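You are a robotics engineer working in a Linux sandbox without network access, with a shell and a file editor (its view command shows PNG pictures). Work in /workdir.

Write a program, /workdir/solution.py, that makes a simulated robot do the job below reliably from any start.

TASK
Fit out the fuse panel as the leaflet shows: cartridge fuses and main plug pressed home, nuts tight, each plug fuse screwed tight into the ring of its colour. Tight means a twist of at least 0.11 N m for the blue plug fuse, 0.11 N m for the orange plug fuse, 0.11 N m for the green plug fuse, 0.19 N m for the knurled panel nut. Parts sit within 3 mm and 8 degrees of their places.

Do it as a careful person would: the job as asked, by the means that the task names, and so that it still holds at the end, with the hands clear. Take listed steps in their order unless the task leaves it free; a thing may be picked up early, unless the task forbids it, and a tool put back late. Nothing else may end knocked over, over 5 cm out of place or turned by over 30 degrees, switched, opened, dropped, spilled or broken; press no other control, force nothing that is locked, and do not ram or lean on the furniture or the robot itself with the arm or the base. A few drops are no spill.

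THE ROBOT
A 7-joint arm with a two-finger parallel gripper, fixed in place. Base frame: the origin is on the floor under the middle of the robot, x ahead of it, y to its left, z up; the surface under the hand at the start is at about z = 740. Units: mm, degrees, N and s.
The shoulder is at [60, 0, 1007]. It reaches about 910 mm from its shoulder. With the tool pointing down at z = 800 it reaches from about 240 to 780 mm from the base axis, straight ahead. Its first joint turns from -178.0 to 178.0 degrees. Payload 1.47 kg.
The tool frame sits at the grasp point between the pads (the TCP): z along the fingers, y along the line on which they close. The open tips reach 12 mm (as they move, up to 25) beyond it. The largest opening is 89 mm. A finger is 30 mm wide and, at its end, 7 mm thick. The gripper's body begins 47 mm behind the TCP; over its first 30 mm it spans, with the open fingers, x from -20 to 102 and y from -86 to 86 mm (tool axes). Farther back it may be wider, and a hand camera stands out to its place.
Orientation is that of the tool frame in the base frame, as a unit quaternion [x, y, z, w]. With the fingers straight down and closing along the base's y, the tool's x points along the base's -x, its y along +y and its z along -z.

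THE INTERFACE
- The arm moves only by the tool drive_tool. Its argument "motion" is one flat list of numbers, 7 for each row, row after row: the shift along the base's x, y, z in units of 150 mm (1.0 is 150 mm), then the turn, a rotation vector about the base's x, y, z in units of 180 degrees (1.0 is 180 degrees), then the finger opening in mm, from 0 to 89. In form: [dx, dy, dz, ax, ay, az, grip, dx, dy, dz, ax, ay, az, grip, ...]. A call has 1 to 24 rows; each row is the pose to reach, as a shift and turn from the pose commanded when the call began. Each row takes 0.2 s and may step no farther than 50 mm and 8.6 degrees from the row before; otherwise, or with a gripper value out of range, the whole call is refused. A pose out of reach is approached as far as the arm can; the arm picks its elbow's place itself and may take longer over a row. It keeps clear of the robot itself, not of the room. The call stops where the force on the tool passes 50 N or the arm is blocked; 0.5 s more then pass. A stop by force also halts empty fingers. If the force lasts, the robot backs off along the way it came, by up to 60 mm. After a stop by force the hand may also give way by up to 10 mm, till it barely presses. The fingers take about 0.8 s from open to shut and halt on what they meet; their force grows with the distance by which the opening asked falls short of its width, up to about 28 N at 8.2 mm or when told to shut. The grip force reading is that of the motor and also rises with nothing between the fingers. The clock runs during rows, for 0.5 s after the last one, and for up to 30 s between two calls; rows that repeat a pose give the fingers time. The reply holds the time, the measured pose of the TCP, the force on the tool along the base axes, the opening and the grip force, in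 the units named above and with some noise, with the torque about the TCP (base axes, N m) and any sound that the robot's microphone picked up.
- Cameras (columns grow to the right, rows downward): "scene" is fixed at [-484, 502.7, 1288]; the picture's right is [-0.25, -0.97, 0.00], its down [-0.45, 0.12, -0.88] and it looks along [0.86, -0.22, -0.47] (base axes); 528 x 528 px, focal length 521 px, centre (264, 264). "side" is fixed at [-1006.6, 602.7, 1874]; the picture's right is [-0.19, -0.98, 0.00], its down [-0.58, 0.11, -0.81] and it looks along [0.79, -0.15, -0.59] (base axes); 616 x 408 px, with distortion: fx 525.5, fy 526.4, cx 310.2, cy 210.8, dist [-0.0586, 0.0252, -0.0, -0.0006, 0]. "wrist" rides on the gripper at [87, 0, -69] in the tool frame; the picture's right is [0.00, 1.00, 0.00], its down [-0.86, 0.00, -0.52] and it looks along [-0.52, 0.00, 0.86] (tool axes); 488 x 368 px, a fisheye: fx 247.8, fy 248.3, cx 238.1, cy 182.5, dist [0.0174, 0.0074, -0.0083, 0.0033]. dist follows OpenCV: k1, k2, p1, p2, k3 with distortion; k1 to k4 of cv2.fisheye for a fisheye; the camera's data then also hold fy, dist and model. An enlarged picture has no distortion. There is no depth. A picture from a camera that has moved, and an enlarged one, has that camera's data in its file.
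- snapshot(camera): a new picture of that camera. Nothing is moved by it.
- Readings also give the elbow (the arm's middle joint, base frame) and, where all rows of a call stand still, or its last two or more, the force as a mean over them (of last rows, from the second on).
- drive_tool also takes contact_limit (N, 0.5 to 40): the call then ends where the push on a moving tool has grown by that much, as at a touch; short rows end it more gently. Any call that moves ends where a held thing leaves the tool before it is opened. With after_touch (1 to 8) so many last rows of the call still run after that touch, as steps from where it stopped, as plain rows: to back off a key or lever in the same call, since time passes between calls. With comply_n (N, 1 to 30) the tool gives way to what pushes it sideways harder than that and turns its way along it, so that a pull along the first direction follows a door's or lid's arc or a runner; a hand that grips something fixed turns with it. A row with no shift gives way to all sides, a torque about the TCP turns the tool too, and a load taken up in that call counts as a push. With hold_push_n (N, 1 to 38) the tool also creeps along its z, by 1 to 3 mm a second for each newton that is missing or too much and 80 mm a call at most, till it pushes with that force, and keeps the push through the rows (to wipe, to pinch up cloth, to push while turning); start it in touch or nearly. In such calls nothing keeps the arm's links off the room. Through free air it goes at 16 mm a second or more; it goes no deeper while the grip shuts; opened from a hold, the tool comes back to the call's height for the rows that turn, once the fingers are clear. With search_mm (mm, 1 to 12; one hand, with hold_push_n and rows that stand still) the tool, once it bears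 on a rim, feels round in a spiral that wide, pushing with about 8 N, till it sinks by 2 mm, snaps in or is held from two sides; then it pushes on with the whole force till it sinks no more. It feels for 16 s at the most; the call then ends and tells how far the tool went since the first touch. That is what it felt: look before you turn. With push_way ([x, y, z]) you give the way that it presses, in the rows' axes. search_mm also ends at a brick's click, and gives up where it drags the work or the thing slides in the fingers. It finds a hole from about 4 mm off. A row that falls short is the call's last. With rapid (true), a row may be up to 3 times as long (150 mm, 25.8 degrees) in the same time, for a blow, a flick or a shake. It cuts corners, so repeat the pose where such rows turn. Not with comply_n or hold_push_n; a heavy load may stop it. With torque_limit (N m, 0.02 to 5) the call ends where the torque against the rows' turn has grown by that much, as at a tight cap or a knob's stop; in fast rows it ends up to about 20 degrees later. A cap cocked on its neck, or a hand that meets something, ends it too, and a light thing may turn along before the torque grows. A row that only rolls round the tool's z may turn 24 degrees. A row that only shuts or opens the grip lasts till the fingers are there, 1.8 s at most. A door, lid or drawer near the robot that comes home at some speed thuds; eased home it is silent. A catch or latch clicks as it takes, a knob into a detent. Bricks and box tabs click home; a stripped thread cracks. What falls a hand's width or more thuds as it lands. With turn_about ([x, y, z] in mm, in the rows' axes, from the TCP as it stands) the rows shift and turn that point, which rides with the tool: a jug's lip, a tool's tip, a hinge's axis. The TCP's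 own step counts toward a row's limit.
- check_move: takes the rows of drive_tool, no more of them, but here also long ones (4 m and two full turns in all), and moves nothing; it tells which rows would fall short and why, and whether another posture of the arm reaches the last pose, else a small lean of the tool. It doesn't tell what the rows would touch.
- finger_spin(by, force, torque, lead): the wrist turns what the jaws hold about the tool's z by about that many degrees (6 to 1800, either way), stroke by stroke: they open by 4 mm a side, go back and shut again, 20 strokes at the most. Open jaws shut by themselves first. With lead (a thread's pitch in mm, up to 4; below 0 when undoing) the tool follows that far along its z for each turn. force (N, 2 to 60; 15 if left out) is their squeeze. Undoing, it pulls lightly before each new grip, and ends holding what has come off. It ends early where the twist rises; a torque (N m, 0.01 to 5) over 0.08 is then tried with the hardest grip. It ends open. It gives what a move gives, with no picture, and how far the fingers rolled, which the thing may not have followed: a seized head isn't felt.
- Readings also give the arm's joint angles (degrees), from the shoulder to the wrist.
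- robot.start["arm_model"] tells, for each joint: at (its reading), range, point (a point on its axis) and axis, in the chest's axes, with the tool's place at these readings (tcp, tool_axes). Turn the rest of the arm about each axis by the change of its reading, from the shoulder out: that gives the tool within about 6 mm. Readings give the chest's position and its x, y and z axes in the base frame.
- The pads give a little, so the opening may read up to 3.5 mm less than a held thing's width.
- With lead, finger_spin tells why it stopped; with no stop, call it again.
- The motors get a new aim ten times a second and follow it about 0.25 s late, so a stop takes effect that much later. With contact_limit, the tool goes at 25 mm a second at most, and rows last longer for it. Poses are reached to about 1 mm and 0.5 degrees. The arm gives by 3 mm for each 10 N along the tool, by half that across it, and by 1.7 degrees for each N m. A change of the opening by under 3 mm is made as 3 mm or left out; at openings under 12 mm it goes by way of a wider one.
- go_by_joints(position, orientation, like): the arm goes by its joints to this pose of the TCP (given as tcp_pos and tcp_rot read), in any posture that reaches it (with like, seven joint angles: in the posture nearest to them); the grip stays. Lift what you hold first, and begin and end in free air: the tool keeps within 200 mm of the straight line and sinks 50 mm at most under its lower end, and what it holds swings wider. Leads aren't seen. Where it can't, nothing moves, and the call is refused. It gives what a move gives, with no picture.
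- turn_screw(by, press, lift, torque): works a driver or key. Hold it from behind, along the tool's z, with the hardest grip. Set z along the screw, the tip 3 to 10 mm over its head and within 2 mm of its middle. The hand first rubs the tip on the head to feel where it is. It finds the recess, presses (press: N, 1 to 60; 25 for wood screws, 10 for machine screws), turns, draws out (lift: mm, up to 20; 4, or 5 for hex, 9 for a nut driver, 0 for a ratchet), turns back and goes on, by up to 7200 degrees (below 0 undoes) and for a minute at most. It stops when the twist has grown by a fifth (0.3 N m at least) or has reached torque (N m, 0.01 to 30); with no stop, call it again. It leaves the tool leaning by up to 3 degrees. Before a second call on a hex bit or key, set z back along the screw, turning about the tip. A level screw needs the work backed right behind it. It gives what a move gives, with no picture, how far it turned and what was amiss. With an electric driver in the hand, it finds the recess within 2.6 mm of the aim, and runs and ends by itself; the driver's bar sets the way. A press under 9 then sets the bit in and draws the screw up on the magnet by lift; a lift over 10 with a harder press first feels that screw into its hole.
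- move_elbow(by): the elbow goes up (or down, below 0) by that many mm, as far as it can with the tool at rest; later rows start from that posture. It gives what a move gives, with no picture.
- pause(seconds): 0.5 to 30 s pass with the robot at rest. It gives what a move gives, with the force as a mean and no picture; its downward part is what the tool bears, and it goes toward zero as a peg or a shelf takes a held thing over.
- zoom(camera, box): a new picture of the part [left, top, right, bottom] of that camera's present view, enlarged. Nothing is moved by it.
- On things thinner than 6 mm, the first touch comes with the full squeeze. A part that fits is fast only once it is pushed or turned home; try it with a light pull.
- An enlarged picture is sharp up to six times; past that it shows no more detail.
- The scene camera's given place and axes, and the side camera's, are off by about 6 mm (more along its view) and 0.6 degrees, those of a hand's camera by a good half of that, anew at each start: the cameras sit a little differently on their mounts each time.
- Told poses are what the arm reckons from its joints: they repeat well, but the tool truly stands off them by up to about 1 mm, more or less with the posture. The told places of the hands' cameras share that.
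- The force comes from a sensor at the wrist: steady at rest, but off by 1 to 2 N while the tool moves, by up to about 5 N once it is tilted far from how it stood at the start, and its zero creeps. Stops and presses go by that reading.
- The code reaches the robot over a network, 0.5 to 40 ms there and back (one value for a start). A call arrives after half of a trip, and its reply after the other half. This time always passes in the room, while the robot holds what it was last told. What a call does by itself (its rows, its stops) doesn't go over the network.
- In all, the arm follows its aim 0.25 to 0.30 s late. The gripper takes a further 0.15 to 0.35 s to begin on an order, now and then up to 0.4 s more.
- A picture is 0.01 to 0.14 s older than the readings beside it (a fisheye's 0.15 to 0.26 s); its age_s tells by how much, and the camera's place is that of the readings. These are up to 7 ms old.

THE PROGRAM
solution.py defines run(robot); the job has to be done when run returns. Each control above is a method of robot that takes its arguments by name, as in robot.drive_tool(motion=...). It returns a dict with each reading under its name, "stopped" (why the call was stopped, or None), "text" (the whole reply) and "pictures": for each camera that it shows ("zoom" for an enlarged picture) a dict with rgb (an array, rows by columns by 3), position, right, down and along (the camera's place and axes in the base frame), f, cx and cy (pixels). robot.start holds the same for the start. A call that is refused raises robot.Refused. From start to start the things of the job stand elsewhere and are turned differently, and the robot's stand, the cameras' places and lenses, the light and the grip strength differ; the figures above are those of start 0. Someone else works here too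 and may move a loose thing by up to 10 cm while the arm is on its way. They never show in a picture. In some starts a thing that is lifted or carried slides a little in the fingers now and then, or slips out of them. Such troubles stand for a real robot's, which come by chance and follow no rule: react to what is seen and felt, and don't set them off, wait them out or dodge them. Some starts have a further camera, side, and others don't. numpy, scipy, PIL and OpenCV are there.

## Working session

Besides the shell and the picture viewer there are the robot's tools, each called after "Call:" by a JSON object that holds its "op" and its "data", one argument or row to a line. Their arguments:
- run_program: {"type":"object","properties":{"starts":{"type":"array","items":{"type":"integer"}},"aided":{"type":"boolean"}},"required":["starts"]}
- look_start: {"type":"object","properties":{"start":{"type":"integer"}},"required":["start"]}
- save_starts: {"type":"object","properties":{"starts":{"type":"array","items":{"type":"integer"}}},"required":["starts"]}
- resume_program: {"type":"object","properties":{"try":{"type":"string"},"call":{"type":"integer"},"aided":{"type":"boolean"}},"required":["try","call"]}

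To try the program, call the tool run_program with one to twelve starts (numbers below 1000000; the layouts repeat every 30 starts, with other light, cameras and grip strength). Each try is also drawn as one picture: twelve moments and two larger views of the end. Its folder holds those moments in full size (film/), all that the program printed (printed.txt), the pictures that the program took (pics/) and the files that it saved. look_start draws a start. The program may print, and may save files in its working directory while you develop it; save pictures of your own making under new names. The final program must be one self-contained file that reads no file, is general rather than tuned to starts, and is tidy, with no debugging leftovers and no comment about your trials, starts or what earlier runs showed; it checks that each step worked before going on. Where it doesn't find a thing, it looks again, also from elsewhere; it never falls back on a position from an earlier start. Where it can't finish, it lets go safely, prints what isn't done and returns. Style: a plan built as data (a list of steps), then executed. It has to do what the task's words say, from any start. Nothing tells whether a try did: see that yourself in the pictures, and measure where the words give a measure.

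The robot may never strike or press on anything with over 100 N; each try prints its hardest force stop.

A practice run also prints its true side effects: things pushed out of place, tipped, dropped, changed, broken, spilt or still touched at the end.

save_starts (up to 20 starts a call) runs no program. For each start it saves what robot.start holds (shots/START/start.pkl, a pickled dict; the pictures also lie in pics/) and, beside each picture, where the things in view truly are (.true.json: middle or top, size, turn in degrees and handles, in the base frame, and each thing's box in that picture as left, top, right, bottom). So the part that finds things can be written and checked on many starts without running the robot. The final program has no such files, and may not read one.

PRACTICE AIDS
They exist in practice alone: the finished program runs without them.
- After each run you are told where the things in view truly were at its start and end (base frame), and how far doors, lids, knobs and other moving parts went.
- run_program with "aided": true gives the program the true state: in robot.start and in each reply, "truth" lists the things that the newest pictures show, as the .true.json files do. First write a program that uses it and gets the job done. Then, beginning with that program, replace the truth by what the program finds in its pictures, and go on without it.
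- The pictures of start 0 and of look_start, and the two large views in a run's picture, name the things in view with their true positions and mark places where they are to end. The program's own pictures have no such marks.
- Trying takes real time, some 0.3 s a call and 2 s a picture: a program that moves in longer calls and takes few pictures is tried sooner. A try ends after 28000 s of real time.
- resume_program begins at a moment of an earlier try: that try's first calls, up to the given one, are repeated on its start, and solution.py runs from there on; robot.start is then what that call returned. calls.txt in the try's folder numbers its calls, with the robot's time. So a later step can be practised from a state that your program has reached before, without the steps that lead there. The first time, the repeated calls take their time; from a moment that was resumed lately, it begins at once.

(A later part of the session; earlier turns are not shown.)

```bash
cd /workdir; cat src/g_handling.py
```

```text
# ---------------------------------------------------------------- finding, taking and carrying parts

@dataclass(eq=False)
class Load:
    """What the hand carries, and its pose in the tool's frame."""
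    kind: Kind
    held: np.ndarray
    width: float
    origin: np.ndarray
    prospects: np.ndarray


@dataclass(eq=False)
class Push:
    """A fingertip's move on a cartridge that cannot be gripped where it lies."""
    start: np.ndarray
    tool: np.ndarray
    opening: float
    step: np.ndarray
    end: np.ndarray  # where it should leave the cartridge


def measure(kind, shape, guesses, views, limit, spread=(5, 5, 5, 12, 12, 12), axes=None):
    """A part's pose near one of the guesses, and how sure it is."""
    keep_measure(kind, shape, guesses, views, limit, spread, axes)  #DEV
    if kind is PANEL_COVER:
        pose, quality = refine(shape, guesses[0], views, spread, (limit * 0.6, 6, 4, 2, 1.2, 0.8, 0.6), axes=axes)
    else:
        pose, quality = recognise(shape, guesses, views, limit, spread, axes)
    draw(kind.name, views, shape, pose, kind is not PANEL_COVER)  #DEV
    return pose, quality


def rate(tools, widths, gap, terrain, cost):
    """Adds, to the cost of each tool pose (a row for each width), that of the crowding there."""
    cost = cost.copy()
    for width in set(widths):
        chosen = np.isfinite(cost) & (np.array(widths) == width)[:, None]
        cost[chosen] += terrain.crowding(tools[chosen], width, gap)
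    return cost


def cheapest(cost):
    return np.unravel_index(np.argmin(cost), cost.shape)


class Handler:
    """Looks over the bench, and takes, carries and sets down its parts."""

    RELEASE = 7.0  # by how much the fingers open to let go
    STANDOFF = 55.0
    DROP = 6.0  # how high over the bench a part may be let go
    POOR_GRIP = 560.0  # from this cost on, a cartridge had better be pushed to another place first

    def __init__(self, robot):
        self.arm = Arm(robot)
        self.camera = Camera(self.arm)
        self.bench = self.load = None
        self.surveys, self.bad_grips, self.past_pushes = 0, [], []

    # ---- getting about

    def hub(self):
        """The hand's pose high over the front of the work, with free air all round."""
        return from_stance(np.r_[carry(self.bench.panel, (-40, -170, 230)), 0, 0, np.clip(self.arm.stance[5], -90, 90)])

    def room(self, terrain, tools):
        if not self.load:
            return terrain.room(tools, max(self.arm.opening, self.arm.width), terrain.easy)
        return np.minimum(terrain.room(tools, self.load.width, terrain.easy),
                          terrain.above(terrain.easy, tools @ self.load.held, self.load.kind.cloud))

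    def raised(self, values, level, inward):
        """The stance with the hand and its load at least this high, and moved toward the hub."""
        tool = from_stance(values)
        points = carry(self.load.held, self.load.kind.points) if self.load else np.array([[0, 0, 25]])
        lift = max(0, BENCH + level - carry(tool, points)[:, 2].min())
        way = (self.hub()[:3, 3] - values[:3]) * (1, 1, 0)
        tool = shift(*UP * lift + unit(way) * min(inward, np.linalg.norm(way))) @ tool
        return np.r_[within_reach(from_stance(np.r_[tool[:3, 3], values[3:]]))[:3, 3], values[3:]]

    def route(self, goal):
        """The shortest of a few ways to the goal that keeps clear of everything."""
        terrain = self.bench.terrain()
        start, end = self.arm.stance, stance(goal)
        wanted = min(14, self.room(terrain, np.array([self.arm.aim, goal])).min()) - 1.5
        routes = []
        for level, inward in itertools.product((0, 55, 80, 130, 190), (0, 70, 160, 600)):
            routes.append([start, self.raised(start, level, 0), self.raised(start, level, inward),
                           self.raised(end, level, inward), self.raised(end, level, 0), end])
        for stops in sorted(routes, key=lambda stops: len(glide(stops))):
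            rows = np.array(glide(stops, 12))
            if self.room(terrain, rows).min() >= wanted and posture(rows)[0].max() < LONGEST_STRETCH:
                return glide(stops)
        raise Trouble('there is no clear way')

    def travel(self, goal, rest=1):
        arm = self.arm
        arm.raise_elbow()
        if arm.tangled:
            arm.drive(self.route(self.hub()))
            if arm.pose[2, 3] > BENCH + 170:
                arm.unwind(self.hub())
        if not arm.drive(self.route(goal) + [goal] * rest):
            raise Trouble(f'the arm did not get there ({arm.reply["stopped"] or "out of reach"})')
        if apart(arm.pose, goal) > 4.5:
            log('off aim', arm.pose[:3, 3] - goal[:3, 3])  #DEV
            arm.rest()
            arm.aim = arm.pose
            arm.reach(goal, 10, contact_limit=5)

    def withdraw(self):
        """Backs the hand away along its fingers and upward; if something is in the way, only the one or the other."""
        arm, before = self.arm, self.arm.pose
        for up, back in ((12, 32), (30, 0), (0, 32)):
            goal = within_reach(shift(z=up) @ before @ shift(z=-back))
            if arm.reach(goal, contact_limit=12) or not arm.reply['stopped']:
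                return
            arm.drive(line(arm.aim, before, 8))
        raise Trouble('the hand is caught')

    # ---- looking

    def begin(self):
        """Finds the work, takes the hand to a safe place over it and learns how its camera sits."""
        arm, camera = self.arm, self.camera
        fixed = [View(picture, Eye(picture)) for name, picture in arm.reply['pictures'].items() if name != 'wrist']
        views = [camera.first] + fixed
        score, cover = find_cover_roughly(views)
        for turn in (70, 70, 70):
            log('cover roughly', score, cover[:3, 3], bearing(cover[:3, 0]))  #DEV
            if score > 0.15:
                break
            here = arm.stance
            drawn_in = np.r_[here[:3] - 0.15 * (here[:3] - SHOULDER) * (1, 1, 0), here[3:]]
            arm.drive(glide([here, drawn_in, drawn_in - np.sign(here[5]) * turn * np.eye(6)[5]]))
            score, cover = find_cover_roughly([camera.snapshot()] + fixed)
        if cover[:3, 1] @ outward(cover[:3, 3]) < 0:
            cover = cover @ spin(z=180)
        self.bench = bench = Bench(cover @ shift(0, 175, -3))
        here, end = arm.stance, stance(self.overhead(-40, -110))
        aside = np.r_[here[:3] + np.clip((end[:3] - here[:3]) * (1, 1, 0), -70, 70), here[3:]]
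        over = np.r_[end[:2], max(here[2], end[2]), 0, 0, end[5]]
        arm.fingers(50)
        if not arm.drive(glide([here, aside, over])):
            raise Trouble('the arm could not leave its start')
        if max(abs(arm.joints[2]), abs(arm.joints[4]) - 20) > 35:
            arm.unwind(arm.aim)
        arm.fingers(89)
        arm.drive(glide([arm.stance, end]) + [from_stance(end)] * 2)
        view = camera.snapshot()
        camera.eye.learn_wood(view.picture['rgb'].reshape(-1, 3))
        bench.search_panel([view], range(0, 360, 6))

    def overhead(self, x, y):
        """The pose in which the camera looks straight down on this place of the panel's frame."""
        tool = self.bench.panel @ spin(z=90) @ DOWN @ spin(y=31)
        return within_reach(self.camera.aimed_at(carry(self.bench.panel, (x, y, 0)), tool, 380))

    def sweep(self):
        """Pictures of the whole work place from above, taken from other spots each time."""
        aside, back = ((0, -80), (-45, -40), (25, -125))[self.surveys % 3]
        self.surveys += 1
        stations = [self.overhead(x + aside, back) for x in (-340, -200, -60, 80, 220)]
        if apart(self.arm.aim, stations[-1]) < apart(self.arm.aim, stations[0]):
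            stations.reverse()
        self.arm.fingers(89)
        views = []
        for station in stations:
            self.travel(station)
            views.append(self.camera.snapshot())
        return views

    def calibrate(self, views):
        bench, camera = self.bench, self.camera
        middle = carry(bench.panel, (-10, 0, 30))
        for turn, lean in ((0, 0), (90, 0), (90, 31), (180, 0)):
            tool = bench.panel @ spin(z=turn) @ DOWN @ spin(y=lean)
            self.travel(within_reach(camera.aimed_at(middle, tool, 240 + lean)), rest=2)
            views = views + [camera.close_up(middle, 130)]
        for _ in range(2):
            bench.panel, fit = calibrate(camera.eye, bench.panel_shape(), bench.panel, views)
        log('calibrated', fit, six(camera.eye.fix), bench.panel[:3, 3], bearing(bench.panel[:3, 0]))  #DEV
        if fit < 0.45:
            raise Trouble('the panel is not seen clearly')
        camera.calibrated = True

    def survey(self):
        """Learns anew where everything is."""
        bench = self.bench
        views = self.sweep()
        if not self.camera.calibrated:
            self.camera.eye.learn_wood(np.vstack([view.picture['rgb'].reshape(-1, 3) for view in views]))
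            bench.search_panel(views, range(-9, 10, 3))
            bench.map_room(views)
            self.calibrate(views)
            bench.map_room(views)
        for view in views:
            view.cover += bench.screens
        if all(kind is not PANEL_COVER for kind, _ in bench.fitted.values()):
            bench.find_cover(views)
        hidden = bench.cover is not None and bench.cover[2, 3] > BENCH + 10
        if not hidden and bench.follow_panel(views) is None:
            bench.search_panel(views, range(-30, 31, 4))
            bench.follow_panel(views)
        bench.map_things(views)
        bench.spot_parts(views)
        bench.map_spots(views)
        keep('survey', views, bench)  #DEV

    def look_at(self, point, radius, unlike=None):
        """A close picture of the point, from another side than the view `unlike`."""
        arm, terrain, around = self.arm, self.bench.terrain(), self.bench.terrain(but=point)
        across = np.cross(outward(point), UP)
        tools = np.array([
            self.camera.aimed_at(point, spin(*across * lean) @ spin(z=yaw) @ DOWN, distance + 0.5 * radius)
            for lean in (0, 15, 30, 42) for yaw in range(0, 360, 20) for distance in (170, 235)])
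        eyes = (tools @ self.camera.mount)[:, :3, 3]
        moves = np.array([stance(tool) for tool in tools]) - arm.stance
        cost = (strain(tools) + np.linalg.norm(moves * (0.05, 0.05, 0.05, 0.2, 0.2, 0.2), axis=1)
                + 60 * ramp(angle(eyes - point, UP), 38, 65) + 0.05 * np.linalg.norm(eyes - point, axis=1))
        if unlike is not None:
            cost += 100 * ramp(angle(eyes - point, unlike.pose[:3, 3] - point), 36, 10)
        for index, eye in enumerate(eyes):
            sight = point + np.outer(range(30, 160, 6), unit(eye - point))
            cost[index] += 60 * (around.above(around.close, np.eye(4), sight)[0] < 4)
        cost[terrain.room(tools, 70, terrain.easy) < 15] = np.inf
        if not np.isfinite(cost.min()):
            raise Trouble('there is no place to look from')
        arm.fingers(70)
        self.travel(tools[np.argmin(cost)], rest=2)
        return self.camera.close_up(point, radius)

    def examine(self, kind, point):
        """The pose of a part of this kind near the point, from two pictures; None if there is none."""
        views, pose = [], None
        for limit, enough in ((24, 0.3), (10, 0.5)):
            views.append(self.look_at(point, kind.radius + limit + 8, *views))
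            known = [] if pose is None else [pose]
            for tried in (kind.usual, kind.usual + kind.others):
                guesses = known + [shift(*point) @ turn for turn in tried]
                pose, quality = measure(kind, kind.shape, guesses, views, limit)
                if quality > 0.75:
                    break
            log('examine', kind.name, quality, report(self, kind, pose))  #DEV
            if quality < enough:
                return None
            point = pose[:3, 3]
        sunk = np.clip(BENCH - carry(pose, kind.points)[:, 2].min(), 0, 1.2)
        return kind.tidy(shift(z=sunk) @ pose)

    def examine_cover(self, pose):
        first = self.look_at(pose[:3, 3], 150)
        views = [first, self.look_at(pose[:3, 3], 150, first)]
        pose, fit = measure(PANEL_COVER, COVER, [pose], views, 15, (5, 5, 4, 2, 2, 3))
        log('examine cover', fit, report(self, PANEL_COVER, pose))  #DEV
        return (pose if fit > 0.55 else None), views

    def comb(self, kind, field, terrain):
        """Searches a part of the panel closely, since a part that lies there shows poorly from afar."""
        bench, view, found = self.bench, self.look_at(field[:3, 3], 90), []
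        for point in carry(field, slab((-27, 27), (-45, 0, 45), (0,))):
            place = shift(*terrain.rest_point(point, kind))
            pose, quality = measure(kind, kind.shape, [place @ turn for turn in kind.usual + kind.others], [view], 36)
            log('  combed', quality, report(self, kind, pose))  #DEV
            if quality > 0.45 and not bench.is_fitted(pose[:3, 3]):
                found.append((quality, pose[:3, 3]))
        return [point for _, point in sorted(found, key=lambda entry: -entry[0])]

    def likely_places(self, kind):
        """Where to look for a part: first near where it was lost, then wherever else it may be."""
        bench, terrain = self.bench, self.bench.terrain()
        sightings = sorted((seen for seen in bench.sightings if seen.kind is kind), key=lambda seen: -seen.contrast)
        for close in (True, False):
            chosen = [seen for seen in sightings if near(seen.point, bench.lost, 80) == close][:3]
            yield from (terrain.rest_point(seen.point, kind) for seen in chosen
                        if seen.contrast > 0.4 * chosen[0].contrast)
            for field in (bench.panel @ shift(x, 0, COVER_TOP) for x in (-110, 0, 110)):
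                if near(field[:3, 3], bench.lost, 80) == close:
                    yield from (point for point in self.comb(kind, field, terrain) if not near(point, bench.barren, 4))

    def locate(self, kind):
        """The pose of a loose part of this kind."""
        bench = self.bench
        if kind is PANEL_COVER:
            bench.cover = None if bench.cover is None else self.examine_cover(bench.cover)[0]
            if bench.cover is None:
                raise Trouble('the cover is not to be seen')
            return bench.cover
        for point in self.likely_places(kind):
            try:
                pose = self.examine(kind, point)
            except Trouble:
                if self.arm.reply['stopped']:
                    raise
                pose = None
            bench.sightings = [seen for seen in bench.sightings
                               if seen.kind is not kind or not near(seen.point, [point], 5)]
            if pose is not None and not bench.is_fitted(pose[:3, 3]):
                bench.sightings.append(Sighting(kind, pose[:3, 3], 2.0))
                return pose
            bench.barren.append(point)
        raise Trouble(f'the {kind.name} is not where it was seen')
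< truncated lines 306-310 >
...cost."""
        tools = seat @ np.array(kind.twins)[None] @ np.array(holds)[:, None]
        _, roll, lean, _ = posture(tools)
        cost = strain(shift(z=kind.entry + 3) @ tools) + (0.1 * roll if len(kind.twins) > 2 else 0)
        cost[lean > kind.lean] = np.inf
        return tools, rate(shift(z=kind.inside) @ tools, widths, self.RELEASE, terrain, cost)

    def prospects(self, kind, seat, terrain):
        """What it costs to take a part, by each of its grips, to its seat (first row) and to each of its rests."""
        rows = [self.seat_costs(kind, kind.holds, kind.widths, seat, terrain)[1].min(axis=1)]
        for rank, rest in enumerate(kind.rests):
            tools = shift(z=self.DROP) @ kind.resting(rest)[None] @ kind.holds[:, None]
            lean = angle(tools[..., :3, 2], -UP)
            cost = np.where(lean < MOST_LEAN - 1, 150 + 150 * rank + 0.5 * lean, np.inf)
            rows.append(rate(tools, kind.widths, self.RELEASE, BARE_FLOOR, cost).min(axis=1))
        return np.array(rows)

    def choose_grip(self, kind, pose, onward, terrain):
        """The best grip on a part, given what each grip will cost from there on: its cost, tool, width and gap."""
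        widths, tools = kind.widths, pose @ np.array(kind.twins)[None] @ kind.holds[:, None]
        cost = ((onward + [grip.cost for grip in kind.grips])[:, None] + 90 * np.abs(tools[..., 2, 1])
                + (strain(tools) + strain(tools @ shift(z=-self.STANDOFF))) / 2
                + 0.03 * np.abs(posture(tools)[1] - self.arm.stance[5]))
        for tool in self.bad_grips:
            if apart(tool, pose) < 45:
                cost += 70 * ramp(np.sum(tools[..., :3, :3] * tool[:3, :3], axis=(-2, -1)), 2.2, 3)
        gaps, penalties = (16, 8, 6, 5), (0, 16, 60, 120)
        cost = np.array([rate(tools, widths, gap, terrain, cost + penalty) for gap, penalty in zip(gaps, penalties)])
        checked = set()
        while (best := cheapest(cost)) not in checked:
            checked.add(best)
            gap, grip, twin = best
            cost[best] += terrain.grazing(tools[grip, twin], widths[grip] + gaps[gap])
        gap, grip, twin = best
        log('grip', 'cost', cost.min(), 'onward', onward[grip], 'width', widths[grip], 'gap', gaps[gap], 'pitch', angle(kind.holds[grip][:3, 2], -UP), 'posture', np.array(posture(tools[grip, twin])))  #DEV
        return cost.min(), tools[grip, twin], widths[grip], gaps[gap]

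    def push_options(self, pose, start, sideways, onward, terrain):
        """Pushes of a cartridge along the x of `start`, each a little longer than the last: (cost, push)."""
        tools, openings, cost = pushes(sideways)
        lowest = min(0, terrain.above(terrain.bare, pose, CARTRIDGE_CORE)[0]) - 1
        ratings = [self.POOR_GRIP]
        for way in range(0, 17 if sideways else 101, 4):
            step = start[:3, 0] * way * (2 if sideways else 1)
            passing, place = shift(*step) @ start @ tools, shift(*start[:3, 0] * way) @ pose
            awkward = strain(passing) + strain(shift(z=30) @ passing)
            for opening in (0, STRADDLE):
                tight = terrain.room(passing, opening, terrain.tight) < 0.8
                caught = terrain.room(passing, opening, terrain.bare) < 0.8
                cost = cost + (openings == opening) * np.where(caught | np.isinf(awkward), 1e6, 8 * tight)
            blocked = terrain.above(terrain.bare, place, CARTRIDGE_CORE)[0] < lowest
            if cost.min() > 1e6 or (blocked and way > 8):
                return
            if way >= 8:
                grip = np.inf if blocked else self.choose_grip(CARTRIDGE_FUSE, place, onward, terrain)[0]
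                ratings.append(min(grip, self.POOR_GRIP))
                best = np.argmin(cost + awkward / 2)
                yield (np.mean(ratings[-2:]) + 100 * blocked + cost[best] / 2,
                       Push(start, start @ tools[best], openings[best], step, place[:3, 3]))

    def choose_push(self, pose, onward, terrain):
        """The push that best takes a cartridge in the case toward a place where it can be gripped, or None."""
        panel, options = self.bench.panel, []
        ends = carry(inverse(panel) @ pose, ((0, 0, -25), (0, 0, 25)))
        along_wall = 40 < abs(ends[:, 1].mean()) < 60 and np.ptp(ends[:, 0]) > 40
        goal = carry(panel, (CLEARING, ends[:, 1].mean(), 0) if along_wall else (CLIPS[0][0], 0, 0))
        axis = pose[:3, 2] if not along_wall else panel[:3, 0] * np.sign(panel[:3, 0] @ pose[:3, 2])
        for turn, along in ((0, -25), (180, 25), (90, 0), (270, 0)):
            start = shift(*carry(pose, (0, 0, along))) @ spin(z=bearing(axis) + turn)
            repeats = sum(apart(start, past) < 8 and past[:3, 0] @ start[:3, 0] > 0.7 for past in self.past_pushes)
            options += [(cost + 150 * repeats + 6 * np.hypot(*(push.end - goal)[:2]), push)
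                        for cost, push in self.push_options(pose, start, along == 0, onward, terrain)]
        return min(options, key=lambda option: option[0])[1] if options else None

    def draw_out(self, push):
        arm, tool = self.arm, push.tool
        log('draw out', push.opening, self.bench.panel[:3, :3].T @ push.step, self.bench.panel[:3, :3].T @ tool[:3, 2], self.bench.panel[:3, :3].T @ tool[:3, 0], carry(inverse(tool), push.start[:3, 3]))  #DEV
        self.past_pushes.append(push.start)
        self.bad_grips.clear()
        arm.fingers(push.opening)
        self.travel(within_reach(shift(z=45) @ tool), rest=0)
        arm.reach(shift(z=8) @ tool, 6, contact_limit=4)
        unloaded = arm.force
        arm.reach(shift(z=-3) @ tool, 1.5, contact_limit=3)
        log('  touched', carry(inverse(tool), arm.pose[:3, 3]))  #DEV
        if apart(arm.pose, tool) < 3.5:
            arm.reach(shift(*push.step - 2 * UP) @ arm.bear(1, unloaded), 3, contact_limit=9)
            log('  drawn', carry(inverse(shift(*push.step) @ tool), arm.pose[:3, 3]), arm.force - unloaded)  #DEV
        arm.reach(shift(z=25) @ arm.pose, 10)
        self.bench.lost.append(push.end)

    def confirm(self, kind, pose):
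        """The part's pose as it shows just before the grip."""
        views = [self.camera.close_up(pose[:3, 3], kind.radius + 14)]
        again, quality = measure(kind, kind.shape, [pose], views, 10, (3, 3, 0.25, 1, 1, 3))
        log('hover', quality, again[:3, 3] - pose[:3, 3])  #DEV
        if quality < 0.45:  # some of it may be hidden from here; then the rest of its outline has to do
            spread, reaches = (1, 1, 0.25, 1, 1, 1), (1.2, 0.7, 0.5)
            again, quality = refine(kind.shape, pose, views, spread, reaches, kind is not PANEL_COVER)
            log('outline', quality, again[:3, 3] - pose[:3, 3])  #DEV
        if quality < 0.35 or apart(again, pose) > 5:
            raise Trouble(f'the {kind.name} is no longer where it was')
        return frame(again[:3, 3], pose[:3, :3]) if kind.round else again

    def close_on(self, tool, width):
        """Moves the open fingers in to this pose, feeling for anything in the way, and shuts them."""
        arm = self.arm
        if arm.reach(tool @ shift(z=-22), 12, contact_limit=5) and arm.reach(tool @ shift(z=-7), 3, contact_limit=4):
            arm.reach(tool, 1.5, contact_limit=4)
        if apart(arm.pose, tool) > 2.5:
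            raise Trouble('the fingers met something')
        self.shut_on(width)

    def shut_on(self, width):
        self.arm.fingers(0)
        if not self.arm.spans(width):
            raise Trouble('the fingers did not close on the part')

    def pick(self, kind, pose, seat):
        arm, terrain = self.arm, self.bench.terrain(but=pose[:3, 3])
        prospects = self.prospects(kind, seat, terrain)
        cost, tool, width, gap = self.choose_grip(kind, pose, prospects.min(axis=0), terrain)
        doubtful = kind is CARTRIDGE_FUSE and cost > self.POOR_GRIP
        push = self.choose_push(pose, prospects.min(axis=0), terrain) if doubtful else None
        if push:
            self.draw_out(push)
        if push or np.isinf(cost):
            raise Trouble(f'the {kind.name} cannot be gripped where it lies')
        self.bad_grips.append(tool)
        arm.fingers(width + gap)
        self.travel(tool @ shift(z=-self.STANDOFF), rest=2)
        again = self.confirm(kind, pose)
        self.close_on(again @ inverse(pose) @ tool, width)
        held = inverse(arm.pose) @ again
        anchor = carry(inverse(tool) @ pose, (0, 0, 0))
        self.load = Load(kind, shift(y=anchor[1] - held[1, 3]) @ held, width, again, prospects)
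        self.bench.forget(pose[:3, 3])
        if kind is PANEL_COVER:
            self.bench.cover = None
            self.bench.sightings = [seen for seen in self.bench.sightings if not within_outline(seen.point, pose)]
        if not arm.reach(within_reach(shift(z=36) @ arm.pose), 12, contact_limit=9) or not arm.spans(width):
            raise Trouble(f'the {kind.name} did not come up well')
        self.bad_grips.pop()

    def check_load(self):
        """Sees how the load sits in the fingers."""
        arm, load = self.arm, self.load
        if not arm.holding:
            raise Trouble(f'the {load.kind.name} has slipped out')
        if not arm.spans(load.width):  # it has slid so far that the fingers are on a narrower piece of it
            load.held, load.width = shift(z=12) @ load.held, arm.width
        kind, expected = load.kind, arm.pose @ load.held
        view = self.camera.close_up(expected[:3, 3], kind.radius + 12)
        pivot, level = arm.pose @ shift(z=18), spin(z=bearing(arm.pose[:3, 1]) - 90)
        steady, loose = (0.8, 0.7, 3, 1.5, 4, 2), (2, 1, 5, 3, 15, 4)
        found = [refine(kind.shape, expected, [view], steady, stacked=kind is not PANEL_COVER, axes=level)]
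        for pitches, spread in (([0], steady), (range(-40, 41, 10), loose)):
            guesses = [pivot @ spin(y=pitch) @ inverse(pivot) @ expected for pitch in sorted(pitches, key=abs)]
            pose, quality = measure(kind, kind.shape, guesses, [view], 10, spread, level)
            log('in hand', kind.name, quality, found[0][1], six(inverse(pivot) @ (kind.nearest(expected, pose)) @ inverse(expected) @ pivot), 'held', (inverse(arm.pose) @ pose)[:3, 3], report(self, kind, pose))  #DEV
            found.append((pose, quality))
            if quality > 0.6 and apart(pose, expected) < 2:
                break
        pose, quality = max(found, key=lambda entry: entry[1] - 0.025 * min(apart(entry[0], expected), 6))
        if quality < 0.25:
            raise Trouble(f'the {kind.name} is not seen in the hand')
        load.held = inverse(arm.pose) @ kind.nearest(expected, pose)

    # ---- letting go

    def let_go(self):
        self.load = None
        if self.arm.opening == 0:
            self.arm.fingers(self.arm.width + self.RELEASE)
        self.withdraw()

    def bare_spots(self, terrain):
        """Places on the bench with room for the load, near where it came from and well within reach."""
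        origin, panel = self.load.origin, self.bench.panel
        if self.load.kind is PANEL_COVER:
            level = shift(*origin[:2, 3], panel[2, 3]) @ spin(z=bearing(origin[:3, 0]))
            return np.array([level if origin[2, 3] < BENCH + 10 else panel @ shift(y=-175)])
        spots, wood = map(np.array, zip(*self.bench.spots))
        taken = terrain.above(terrain.easy, spots, lathe((0, 0), (15, 0), (30, 0), (45, 0), sides=12)) < -1
        way, stretch = (np.linalg.norm(spots[:, :3, 3] - at, axis=1) for at in (origin[:3, 3], SHOULDER))
        spots = spots[np.argsort(way + 5 * np.maximum(0, stretch - 630) + 600 * (1 - wood) + 1e4 * taken)[:40:3]]
        return np.array([spot @ spin(z=heading) for spot in spots for heading in range(0, 360, 30)])

    def next_grip_cost(self, rank, places, terrain):
        """How hard it would be to get further with the load, once it lies at these places in this rest."""
        kind = self.load.kind
        useful = np.isfinite(self.load.prospects[:rank + 1]).any(axis=0)
        tools, widths = kind.resting(kind.rests[rank])[None] @ kind.holds[useful, None], kind.widths[useful]
        lean = angle(tools[..., :3, 2], -UP) + 200 * np.abs(tools[..., 2, 1])
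        ease = rate(tools, widths, 8, BARE_FLOOR, np.where(lean < MOST_LEAN, lean / 5, np.inf))
        grip, twin = np.unravel_index(np.argsort(ease, axis=None)[:8], ease.shape)
        tools = places[None] @ tools[grip, twin, None]
        cost = strain(tools) + strain(tools @ shift(z=-self.STANDOFF)) + ease[grip, twin, None]
        return rate(tools, widths[grip], 8, terrain, cost).min(axis=0, initial=150)

    def resting_place(self):
        """The tool's pose that sets the load down where it can best be taken up again."""
        load, terrain = self.load, self.bench.terrain()
        places = self.bare_spots(terrain)
        for rank, rest in enumerate(load.kind.rests):
            tools = places[:, None] @ load.kind.resting(rest)[None] @ inverse(load.held)
            cost = (strain(shift(z=25) @ tools) + 0.05 * np.abs(posture(tools)[1] - self.arm.stance[5])
                    + 0.03 * np.linalg.norm(tools[..., :3, 3] - self.arm.pose[:3, 3], axis=-1))
            if np.isfinite(cost).any():
                cost += self.next_grip_cost(rank, places, terrain)[:, None]
                cost = rate(shift(z=self.DROP) @ tools, [load.width] * len(tools), self.RELEASE, terrain, cost)
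            if np.isfinite(cost).any():
                log('rest', six(rest)[3:].round(), cost.min())  #DEV
                return tools[cheapest(cost)]
        raise Trouble(f'there is no place to set the {load.kind.name} down')

    def set_down(self):
        arm, load = self.arm, self.load
        self.travel(shift(z=28) @ self.resting_place(), rest=2)
        self.check_load()
        tool = self.resting_place()
        self.travel(shift(z=22) @ tool, rest=0)
        arm.reach(shift(z=5) @ tool, 6, contact_limit=4)
        arm.reach(shift(z=-4) @ tool, 1.3, contact_limit=3)
        pose = arm.pose @ load.held
        log('set down', report(self, load.kind, pose))  #DEV
        self.let_go()
        if load.kind is PANEL_COVER:
            self.bench.cover = pose
        else:
            self.bench.sightings.append(Sighting(load.kind, pose[:3, 3], 2.0))

    def free_hand(self):
        """Ends with an empty hand, clear of the work, whatever it was doing."""
        arm = self.arm
        arm.rest()
        if self.load and arm.holding:
            try:
                arm.reach(within_reach(shift(z=25) @ arm.pose), 10, contact_limit=9)
                self.set_down()
                return
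            except Trouble as trouble:
                print(f'  while setting it down: {trouble}')
                if arm.holding:
                    arm.reach(shift(z=-150) @ arm.pose, 3, contact_limit=3)
        if self.load:
            self.bench.lost.append((arm.pose @ self.load.held)[:3, 3])
        self.let_go()
```

```bash
cd /workdir; cat src/h_fitting.py; sed -n 300,312p src/g_handling.py
```

```text
# ---------------------------------------------------------------- fitting parts to the panel

@dataclass(frozen=True)
class Press:
    force: float


@dataclass(frozen=True)
class Screw:
    pitch: float
    torque: float
    lift: float  # how far the open fingers must rise to swing clear of the part's neighbours


@dataclass(frozen=True, eq=False)
class Step:
    title: str
    kind: Optional[Kind]  # None for the plug fuse of the ring's colour
    seat: np.ndarray  # the part's final pose in the panel's frame
    fasten: Union[Press, Screw, None] = None


class Fitter(Handler):
    """Carries out the steps of a plan."""

    ATTEMPTS = 12
    STROKE_END = 168.0  # the last joint's angle at the end of a stroke
    HOME = 2.5  # how far above its seat a fitted part may be measured

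    def sight_panel(self, hidden):
        """The panel's pose as seen past the load. A grazing view only tells whether it is still in its place."""
        bench, view = self.bench, self.camera.snapshot()
        view.cover.append(hidden)
        known, panel = bench.panel, bench.follow_panel([view])
        if panel is None:
            raise Trouble('the panel has moved')
        if angle(view.pose[:3, 2], -UP) > 58 and apart(panel, known) < 7:
            panel = bench.panel = known
        return panel

    def insert(self, step):
        """Puts the load into its seat and returns its pose there, or None if this grip will not do."""
        arm, bench, kind, load = self.arm, self.bench, step.kind, self.load
        for _ in range(3):
            seat = bench.panel @ step.seat
            tools, cost = self.seat_costs(kind, [inverse(load.held)], [load.width], seat, bench.terrain())
            if not np.isfinite(cost.min()):
                return None
            cost += 0.03 * np.abs(posture(tools)[1] - arm.stance[5])
            self.travel(within_reach(shift(z=kind.entry + 24) @ tools[cheapest(cost)]), rest=2)
            self.check_load()
            pose = arm.pose @ load.held
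            panel = bench.panel if kind is PANEL_COVER else self.sight_panel(carry(pose, kind.points))
            goal = kind.nearest(pose, panel @ step.seat) @ inverse(load.held)
            if np.linalg.norm(turn_between(tools[cheapest(cost)], goal)) < 5 and self.feel_in(step, goal):
                return arm.pose @ load.held
        raise Trouble(f'the {kind.name} did not go in')

    def thread_takes(self):
        """Starts the load on its thread and tries it with a light pull."""
        arm = self.arm
        self.turn(arm.pose @ self.load.held, 60, 12, torque_limit=0.1)
        before = arm.pose
        arm.reach(shift(z=3) @ before, 1.5)
        taken = (arm.pose - before)[2, 3] < 1.5 and arm.force[2] < -2.5
        log('  pulled', (arm.pose - before)[2, 3], arm.force)  #DEV
        arm.drive(line(arm.aim, before, 8))
        return taken

    def feel_in(self, step, goal):
        """Lowers the load at the goal. If it lands on the rim, tries round the lowest landing so far."""
        arm, kind = self.arm, step.kind
        grid = spin(z=bearing(goal[:3, 0])) @ np.diag([0.9, 1.0, 1, 1])
        untried = list(carry(grid, [(along, across, 0) for along in range(-6, 7) for across in range(-3, 4)]))
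        lowest = np.array([0, 0, np.inf])
        for _ in range(9):
            untried.sort(key=lambda offset: np.hypot(*(offset - lowest)[:2]))
            trial = shift(*untried.pop(0)) @ goal
            over = shift(z=kind.entry + 2.5) @ trial
            for stop in (within_reach(shift(z=6.5) @ over), shift(z=3) @ over, over):
                if not arm.reach(stop, 8):
                    raise Trouble(f'the {kind.name} did not get over its seat')
            unloaded = arm.force
            start = arm.pose  #DEV
            arm.reach(shift(z=-4) @ trial, 1.3, contact_limit=3.5)
            if not arm.holding:
                raise Trouble(f'the {kind.name} has slipped out')
            log('  felt', (trial - goal)[:2, 3], 'height', arm.pose[2, 3] - goal[2, 3], 'side', (start[:3, 3] - goal[:3, 3])[:2], (arm.pose[:3, 3] - goal[:3, 3])[:2], arm.force)  #DEV
            landing = ((arm.bear(kind.push, unloaded) if kind.push else arm.pose) - goal)[:3, 3]
            doubtful = (abs(landing[2] - kind.inside) < 1.5 and isinstance(step.fasten, Screw)
                        and posture(arm.pose)[2] < 15 and arm.joints[6] < 100)
            if self.thread_takes() if doubtful else landing[2] < kind.inside:
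                return True
            if landing[2] < lowest[2] - 0.4:
                lowest = landing
            landed = arm.pose
            arm.reach(shift(z=4) @ landed, 4)
            if (arm.force - unloaded)[2] < -4:  # it holds against the lift, so it has caught after all
                log('  caught', arm.force)  #DEV
                arm.drive(line(arm.aim, landed, 8))
                return True
        arm.reach(shift(z=14) @ arm.pose, 7)
        return False

    def bring(self, step, pose=None):
        """Fetches a part, takes a better hold of it if need be, and puts it into its seat."""
        for _ in range(4):
            pose = self.locate(step.kind) if pose is None else pose
            self.pick(step.kind, pose, self.bench.panel @ step.seat)
            pose = self.insert(step)
            if pose is not None:
                return pose
            self.set_down()
        raise Trouble(f'no grip takes the {step.kind.name} to its seat')

    def upright_tool(self, step, roll):
        """The plain grip, from straight above, on a seated part: the one nearest to this roll."""
        grip = min(step.kind.grips, key=lambda grip: grip.cost)
        tools = self.bench.panel @ step.seat @ np.array(step.kind.twins) @ grip.tool
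        _, rolls, lean, _ = posture(tools)
        unfit = (lean > 3) | (np.abs(rolls) > self.STROKE_END)
        return tools[np.argmin(np.abs(rolls - roll) + 1000 * unfit)], grip.width

    def press(self, step):
        """Presses a part home with the shut fingertips, which also tell how deep it sits."""
        arm = self.arm
        tool, _ = self.upright_tool(step, arm.stance[5])
        crown = carry(self.bench.panel @ step.seat, step.kind.points)[:, 2].max()
        tool[2, 3] = crown + tip_reach(0)
        self.travel(within_reach(shift(z=26) @ tool), rest=0)
        arm.fingers(0)
        arm.reach(shift(z=14) @ tool, 6, contact_limit=4)
        unloaded, snaps = arm.force, arm.snaps
        arm.reach(shift(z=-4) @ tool, 1.5, contact_limit=4)
        for force in (step.fasten.force, step.fasten.force + 10):
            height = arm.bear(force, unloaded)[2, 3] - tool[2, 3]
            log('  pressed', force, 'height', height, 'snaps', arm.snaps - snaps)  #DEV
            if arm.snaps > snaps:
                break
        self.withdraw()
        if not -3.5 < height < (3.5 if arm.snaps > snaps else 2.2):
            raise Trouble(f'the {step.kind.name} is not pressed home')

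    def turn(self, axis, degrees, stride, pitch=0.0, **limits):
        """Turns the gripped part clockwise about the upright through `axis`; returns how far the hand went."""
        arm, before, joint = self.arm, self.arm.pose, self.arm.joints[6]
        start = frame(before[:3, 3], arm.aim[:3, :3])
        if posture(start)[2] < 1.2:
            axis = frame(axis[:3, 3], (start @ DOWN)[:3, :3])
        else:
            stride = min(stride, 8)
        if apart(arm.aim, start) > 1.5:
            arm.drive([start])
        count = max(1, int(np.ceil(degrees / stride)))
        arm.drive([axis @ shift(z=-pitch * turn / 360) @ spin(z=-turn) @ inverse(axis) @ start
                   for turn in np.arange(1, count + 1) * degrees / count], **limits)
        rolled = arm.joints[6] - joint
        return rolled + wrap(-turn_between(before, arm.pose)[2] - rolled)

    def turn_back(self, point, width, lift):
        """Opens the fingers and brings them square over the point again, with the wrist turned back."""
        arm = self.arm
        arm.fingers(width + self.RELEASE)
        clear = frame(point + lift * UP, plumb(arm.pose)[:3, :3])
        rows = [clear @ spin(z=-15 * row) for row in range(2 * int((arm.joints[6] + self.STROKE_END + 2) // 30) + 1)]
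        if arm.drive(line(arm.aim, clear, 11) + rows):
            arm.reach(shift(z=-lift) @ rows[-1], 3, contact_limit=4)
        if np.linalg.norm(arm.pose[:3, 3] - point) > 2.8:
            raise Trouble('the fingers met something')

    def tighten(self, axis, torque, zero):
        """Turns on in small steps while the part resists. True once it has borne more than the torque."""
        twists = []
        while len(twists) < 6 or (len(twists) < 34 and max(twists) > 0.08):
            self.turn(axis, 3, 3)
            twists.append(self.arm.twist - zero)
            log('    twist', twists[-1], self.arm.joints[6], self.arm.force, self.arm.pose[2, 3])  #DEV
            if sum(twists[-3:]) / 3 > torque + 0.06 or twists[-1] > torque + 0.17:
                return True
        # Where the pads slip over the corners of the head before that, the peaks tell.
        return np.mean(sorted(twists)[-3:]) > torque + 0.03

    def screw(self, step, pose):
        """Turns a part down its thread, stroke by stroke, until it is tight."""
        arm, kind, thread = self.arm, step.kind, step.fasten
        axis = self.bench.panel @ step.seat
        tool, width = self.upright_tool(step, -self.STROKE_END)
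        left = pose[2, 3] - axis[2, 3]
        if self.load and posture(arm.pose)[2] < 7 and apart(arm.pose, shift(z=left) @ tool) < 3:
            self.load = None
        else:
            if self.load:
                self.let_go()
            arm.fingers(width + self.RELEASE)
            self.travel(within_reach(shift(z=left + 35) @ tool), rest=0)
            self.close_on(shift(z=left) @ tool, width)
        for _ in range(20):
            room, free = self.STROKE_END - arm.joints[6], (left - 1.5) / thread.pitch * 360
            degrees, stride = (min(room, free), 16) if free > 20 else (room, 7)
            went = self.turn(axis, degrees, stride, thread.pitch, torque_limit=0.1)
            left -= went * thread.pitch / 360
            log('  stroke', went, 'left', left, 'z', arm.pose[2, 3], 'off', (arm.pose - axis)[:2, 3], arm.force, 'twist', arm.twist, arm.width, arm.reply['grasp_force'], arm.reply['stopped'])  #DEV
            snug = bool(arm.reply['stopped']) or arm.twist > 0.14
            if left < -3.5 or not (snug or went > degrees - 20):
                break
            if snug or degrees > room - 30:
                self.turn_back(tool[:3, 3] + max(left, -1) * UP, width, thread.lift)
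                zero = arm.mean_twist() if snug else 0
                self.shut_on(width)
                if snug and self.tighten(axis, thread.torque, zero):
                    self.let_go()
                    return
        raise Trouble(f'the {kind.name} does not get tight')

    def inspect(self, step):
        """The pose of the part on or near the step's seat, or None. It is measured against the panel."""
        bench, kind = self.bench, step.kind
        seat = bench.panel @ step.seat
        if kind is PANEL_COVER:
            pose, views = self.examine_cover(seat)
            if pose is None or pose[2, 3] > seat[2, 3] + 5:
                return pose
            panel = bench.follow_panel(views, PANEL_CASE[:1] + moved(COVER_PLATE[:1], step.seat, True) + PANEL_TOPS)
        else:
            shown = [(look, points) for look, points in kind.shape
                     if seat[2, 3] < BENCH + RIM or carry(seat, points)[:, 2].max() > BENCH + COVER_TOP + 3]
            first = self.look_at(seat[:3, 3] + 8 * UP, kind.radius + 18)
            views = [first, self.look_at(seat[:3, 3] + 8 * UP, kind.radius + 18, first)]
            wide = self.camera.snapshot()
            wide.cover.append(carry(shift(z=3) @ seat, kind.points))
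            panel = bench.follow_panel([wide])
            pose, quality = measure(kind, shown, [bench.panel @ step.seat], views, 9, (3, 3, 4, 6, 6, 6))
            log('inspect', quality, report(self, kind, pose))  #DEV
            if quality < 0.3:
                return None
        return kind.tidy(pose if panel is None else bench.panel @ inverse(panel) @ pose)

    def sits(self, step, pose, highest):
        if pose is None:
            return False
        aside, above, askew = step.kind.miss(pose, self.bench.panel @ step.seat)
        log('  sits', aside, above, askew)  #DEV
        return aside < 2.5 and -3 < above < highest and askew < (2 if step.kind is PANEL_COVER else 7)

    def ring_colour(self, step):
        """The colour of the ring round a socket."""
        middle = self.bench.panel @ shift(*step.seat[:2, 3], COVER_TOP)
        ring = carry(middle, lathe((23.7, 0)))
        views = []
        for _ in range(2):
            views.append(self.look_at(middle[:3, 3], 45, *views))
            shares = {colour: sample(views[-1].look(colour), views[-1].project(ring)).mean() for colour in COLOURS}
            second, best = sorted(shares, key=shares.get)[-2:]
            log('ring', shares)  #DEV
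            if shares[best] > shares[second] + 0.25:
                return best
        raise Trouble('the colour of the ring is not clear')

    def attempt(self, step, again):
        bench, kind = self.bench, step.kind
        pose = self.inspect(step) if again else None
        if not self.sits(step, pose, kind.inside if step.fasten else self.HOME):
            pose = self.bring(step, pose)
        if isinstance(step.fasten, Screw):
            self.screw(step, pose)
        elif self.load:
            self.let_go()
        if isinstance(step.fasten, Press):
            self.press(step)
        bench.fitted[step.title] = (kind, step.seat)
        try:
            pose = self.inspect(step)
        finally:
            del bench.fitted[step.title]
        if not self.sits(step, pose, self.HOME):
            raise Trouble(f'the {kind.name} does not sit right')
        bench.forget(pose[:3, 3])
        bench.lost.clear()
        bench.fitted[step.title] = (kind, inverse(bench.panel) @ pose)
        if kind is PANEL_COVER:
            bench.cover = None

    def carry_out(self, step):
        """Does one step; after a mishap it frees the hand, looks round again and tries anew."""
        for number in range(self.ATTEMPTS):
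            try:
                log('=====', step.title, number)  #DEV
                if number:
                    self.free_hand()
                if self.bench is None:
                    self.begin()
                if number or not self.surveys:
                    self.survey()
                if step.kind is None:
                    step = replace(step, kind=PLUG_FUSES[self.ring_colour(step)])
                self.attempt(step, number > 0)
                return True
            except MISHAPS as mishap:
                print(f'{step.title}: {mishap}')
        return False

    def finish(self):
        """Lets go of anything held and takes the hand well clear of the work."""
        try:
            self.free_hand()
            if self.bench is not None:
                self.travel(self.hub())
        except MISHAPS as mishap:
            print(f'while clearing the hand: {mishap}')


# ---------------------------------------------------------------- the job

PLAN = [
    *[Step(f'cartridge fuse {number}', CARTRIDGE_FUSE, shift(*at, 23) @ spin(y=90), Press(force=15))
      for number, at in enumerate(CLIPS, 1)],
    Step('cover', PANEL_COVER, shift(z=RIM)),
    *[Step(f'nut {number}', PANEL_NUT, shift(*at, 44.3), Screw(pitch=1.0, torque=0.19, lift=0))
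      for number, at in enumerate(STUDS, 1)],
    *[Step(f'plug fuse {number}', None, shift(*at, 35), Screw(pitch=3.6, torque=0.11, lift=19))
      for number, at in enumerate(SOCKETS, 1)],
    Step('main plug', PLUG, shift(*MAIN_SOCKET, 45) @ spin(z=90), Press(force=22)),
]


def run(robot):
    fitter = Fitter(robot)
    remaining = list(PLAN)
    remaining = prepare(fitter, remaining)  #DEV
    while remaining and fitter.carry_out(remaining[0]):
        print(f'done: {remaining.pop(0).title}')
    fitter.finish()
    if remaining:
        print('not done: ' + ', '.join(step.title for step in remaining))
                               if seen.kind is not kind or not near(seen.point, [point], 5)]
            if pose is not None and not bench.is_fitted(pose[:3, 3]):
                bench.sightings.append(Sighting(kind, pose[:3, 3], 2.0))
                return pose
            bench.barren.append(point)
        raise Trouble(f'the {kind.name} is not where it was seen')

    # ---- taking hold

    def seat_costs(self, kind, holds, widths, seat, terrain):
        """For each way of holding (the tool in the part's frame) and each twin: the tool at the seat, and its cost."""
        tools = seat @ np.array(kind.twins)[None] @ np.array(holds)[:, None]
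        _, roll, lean, _ = posture(tools)
```

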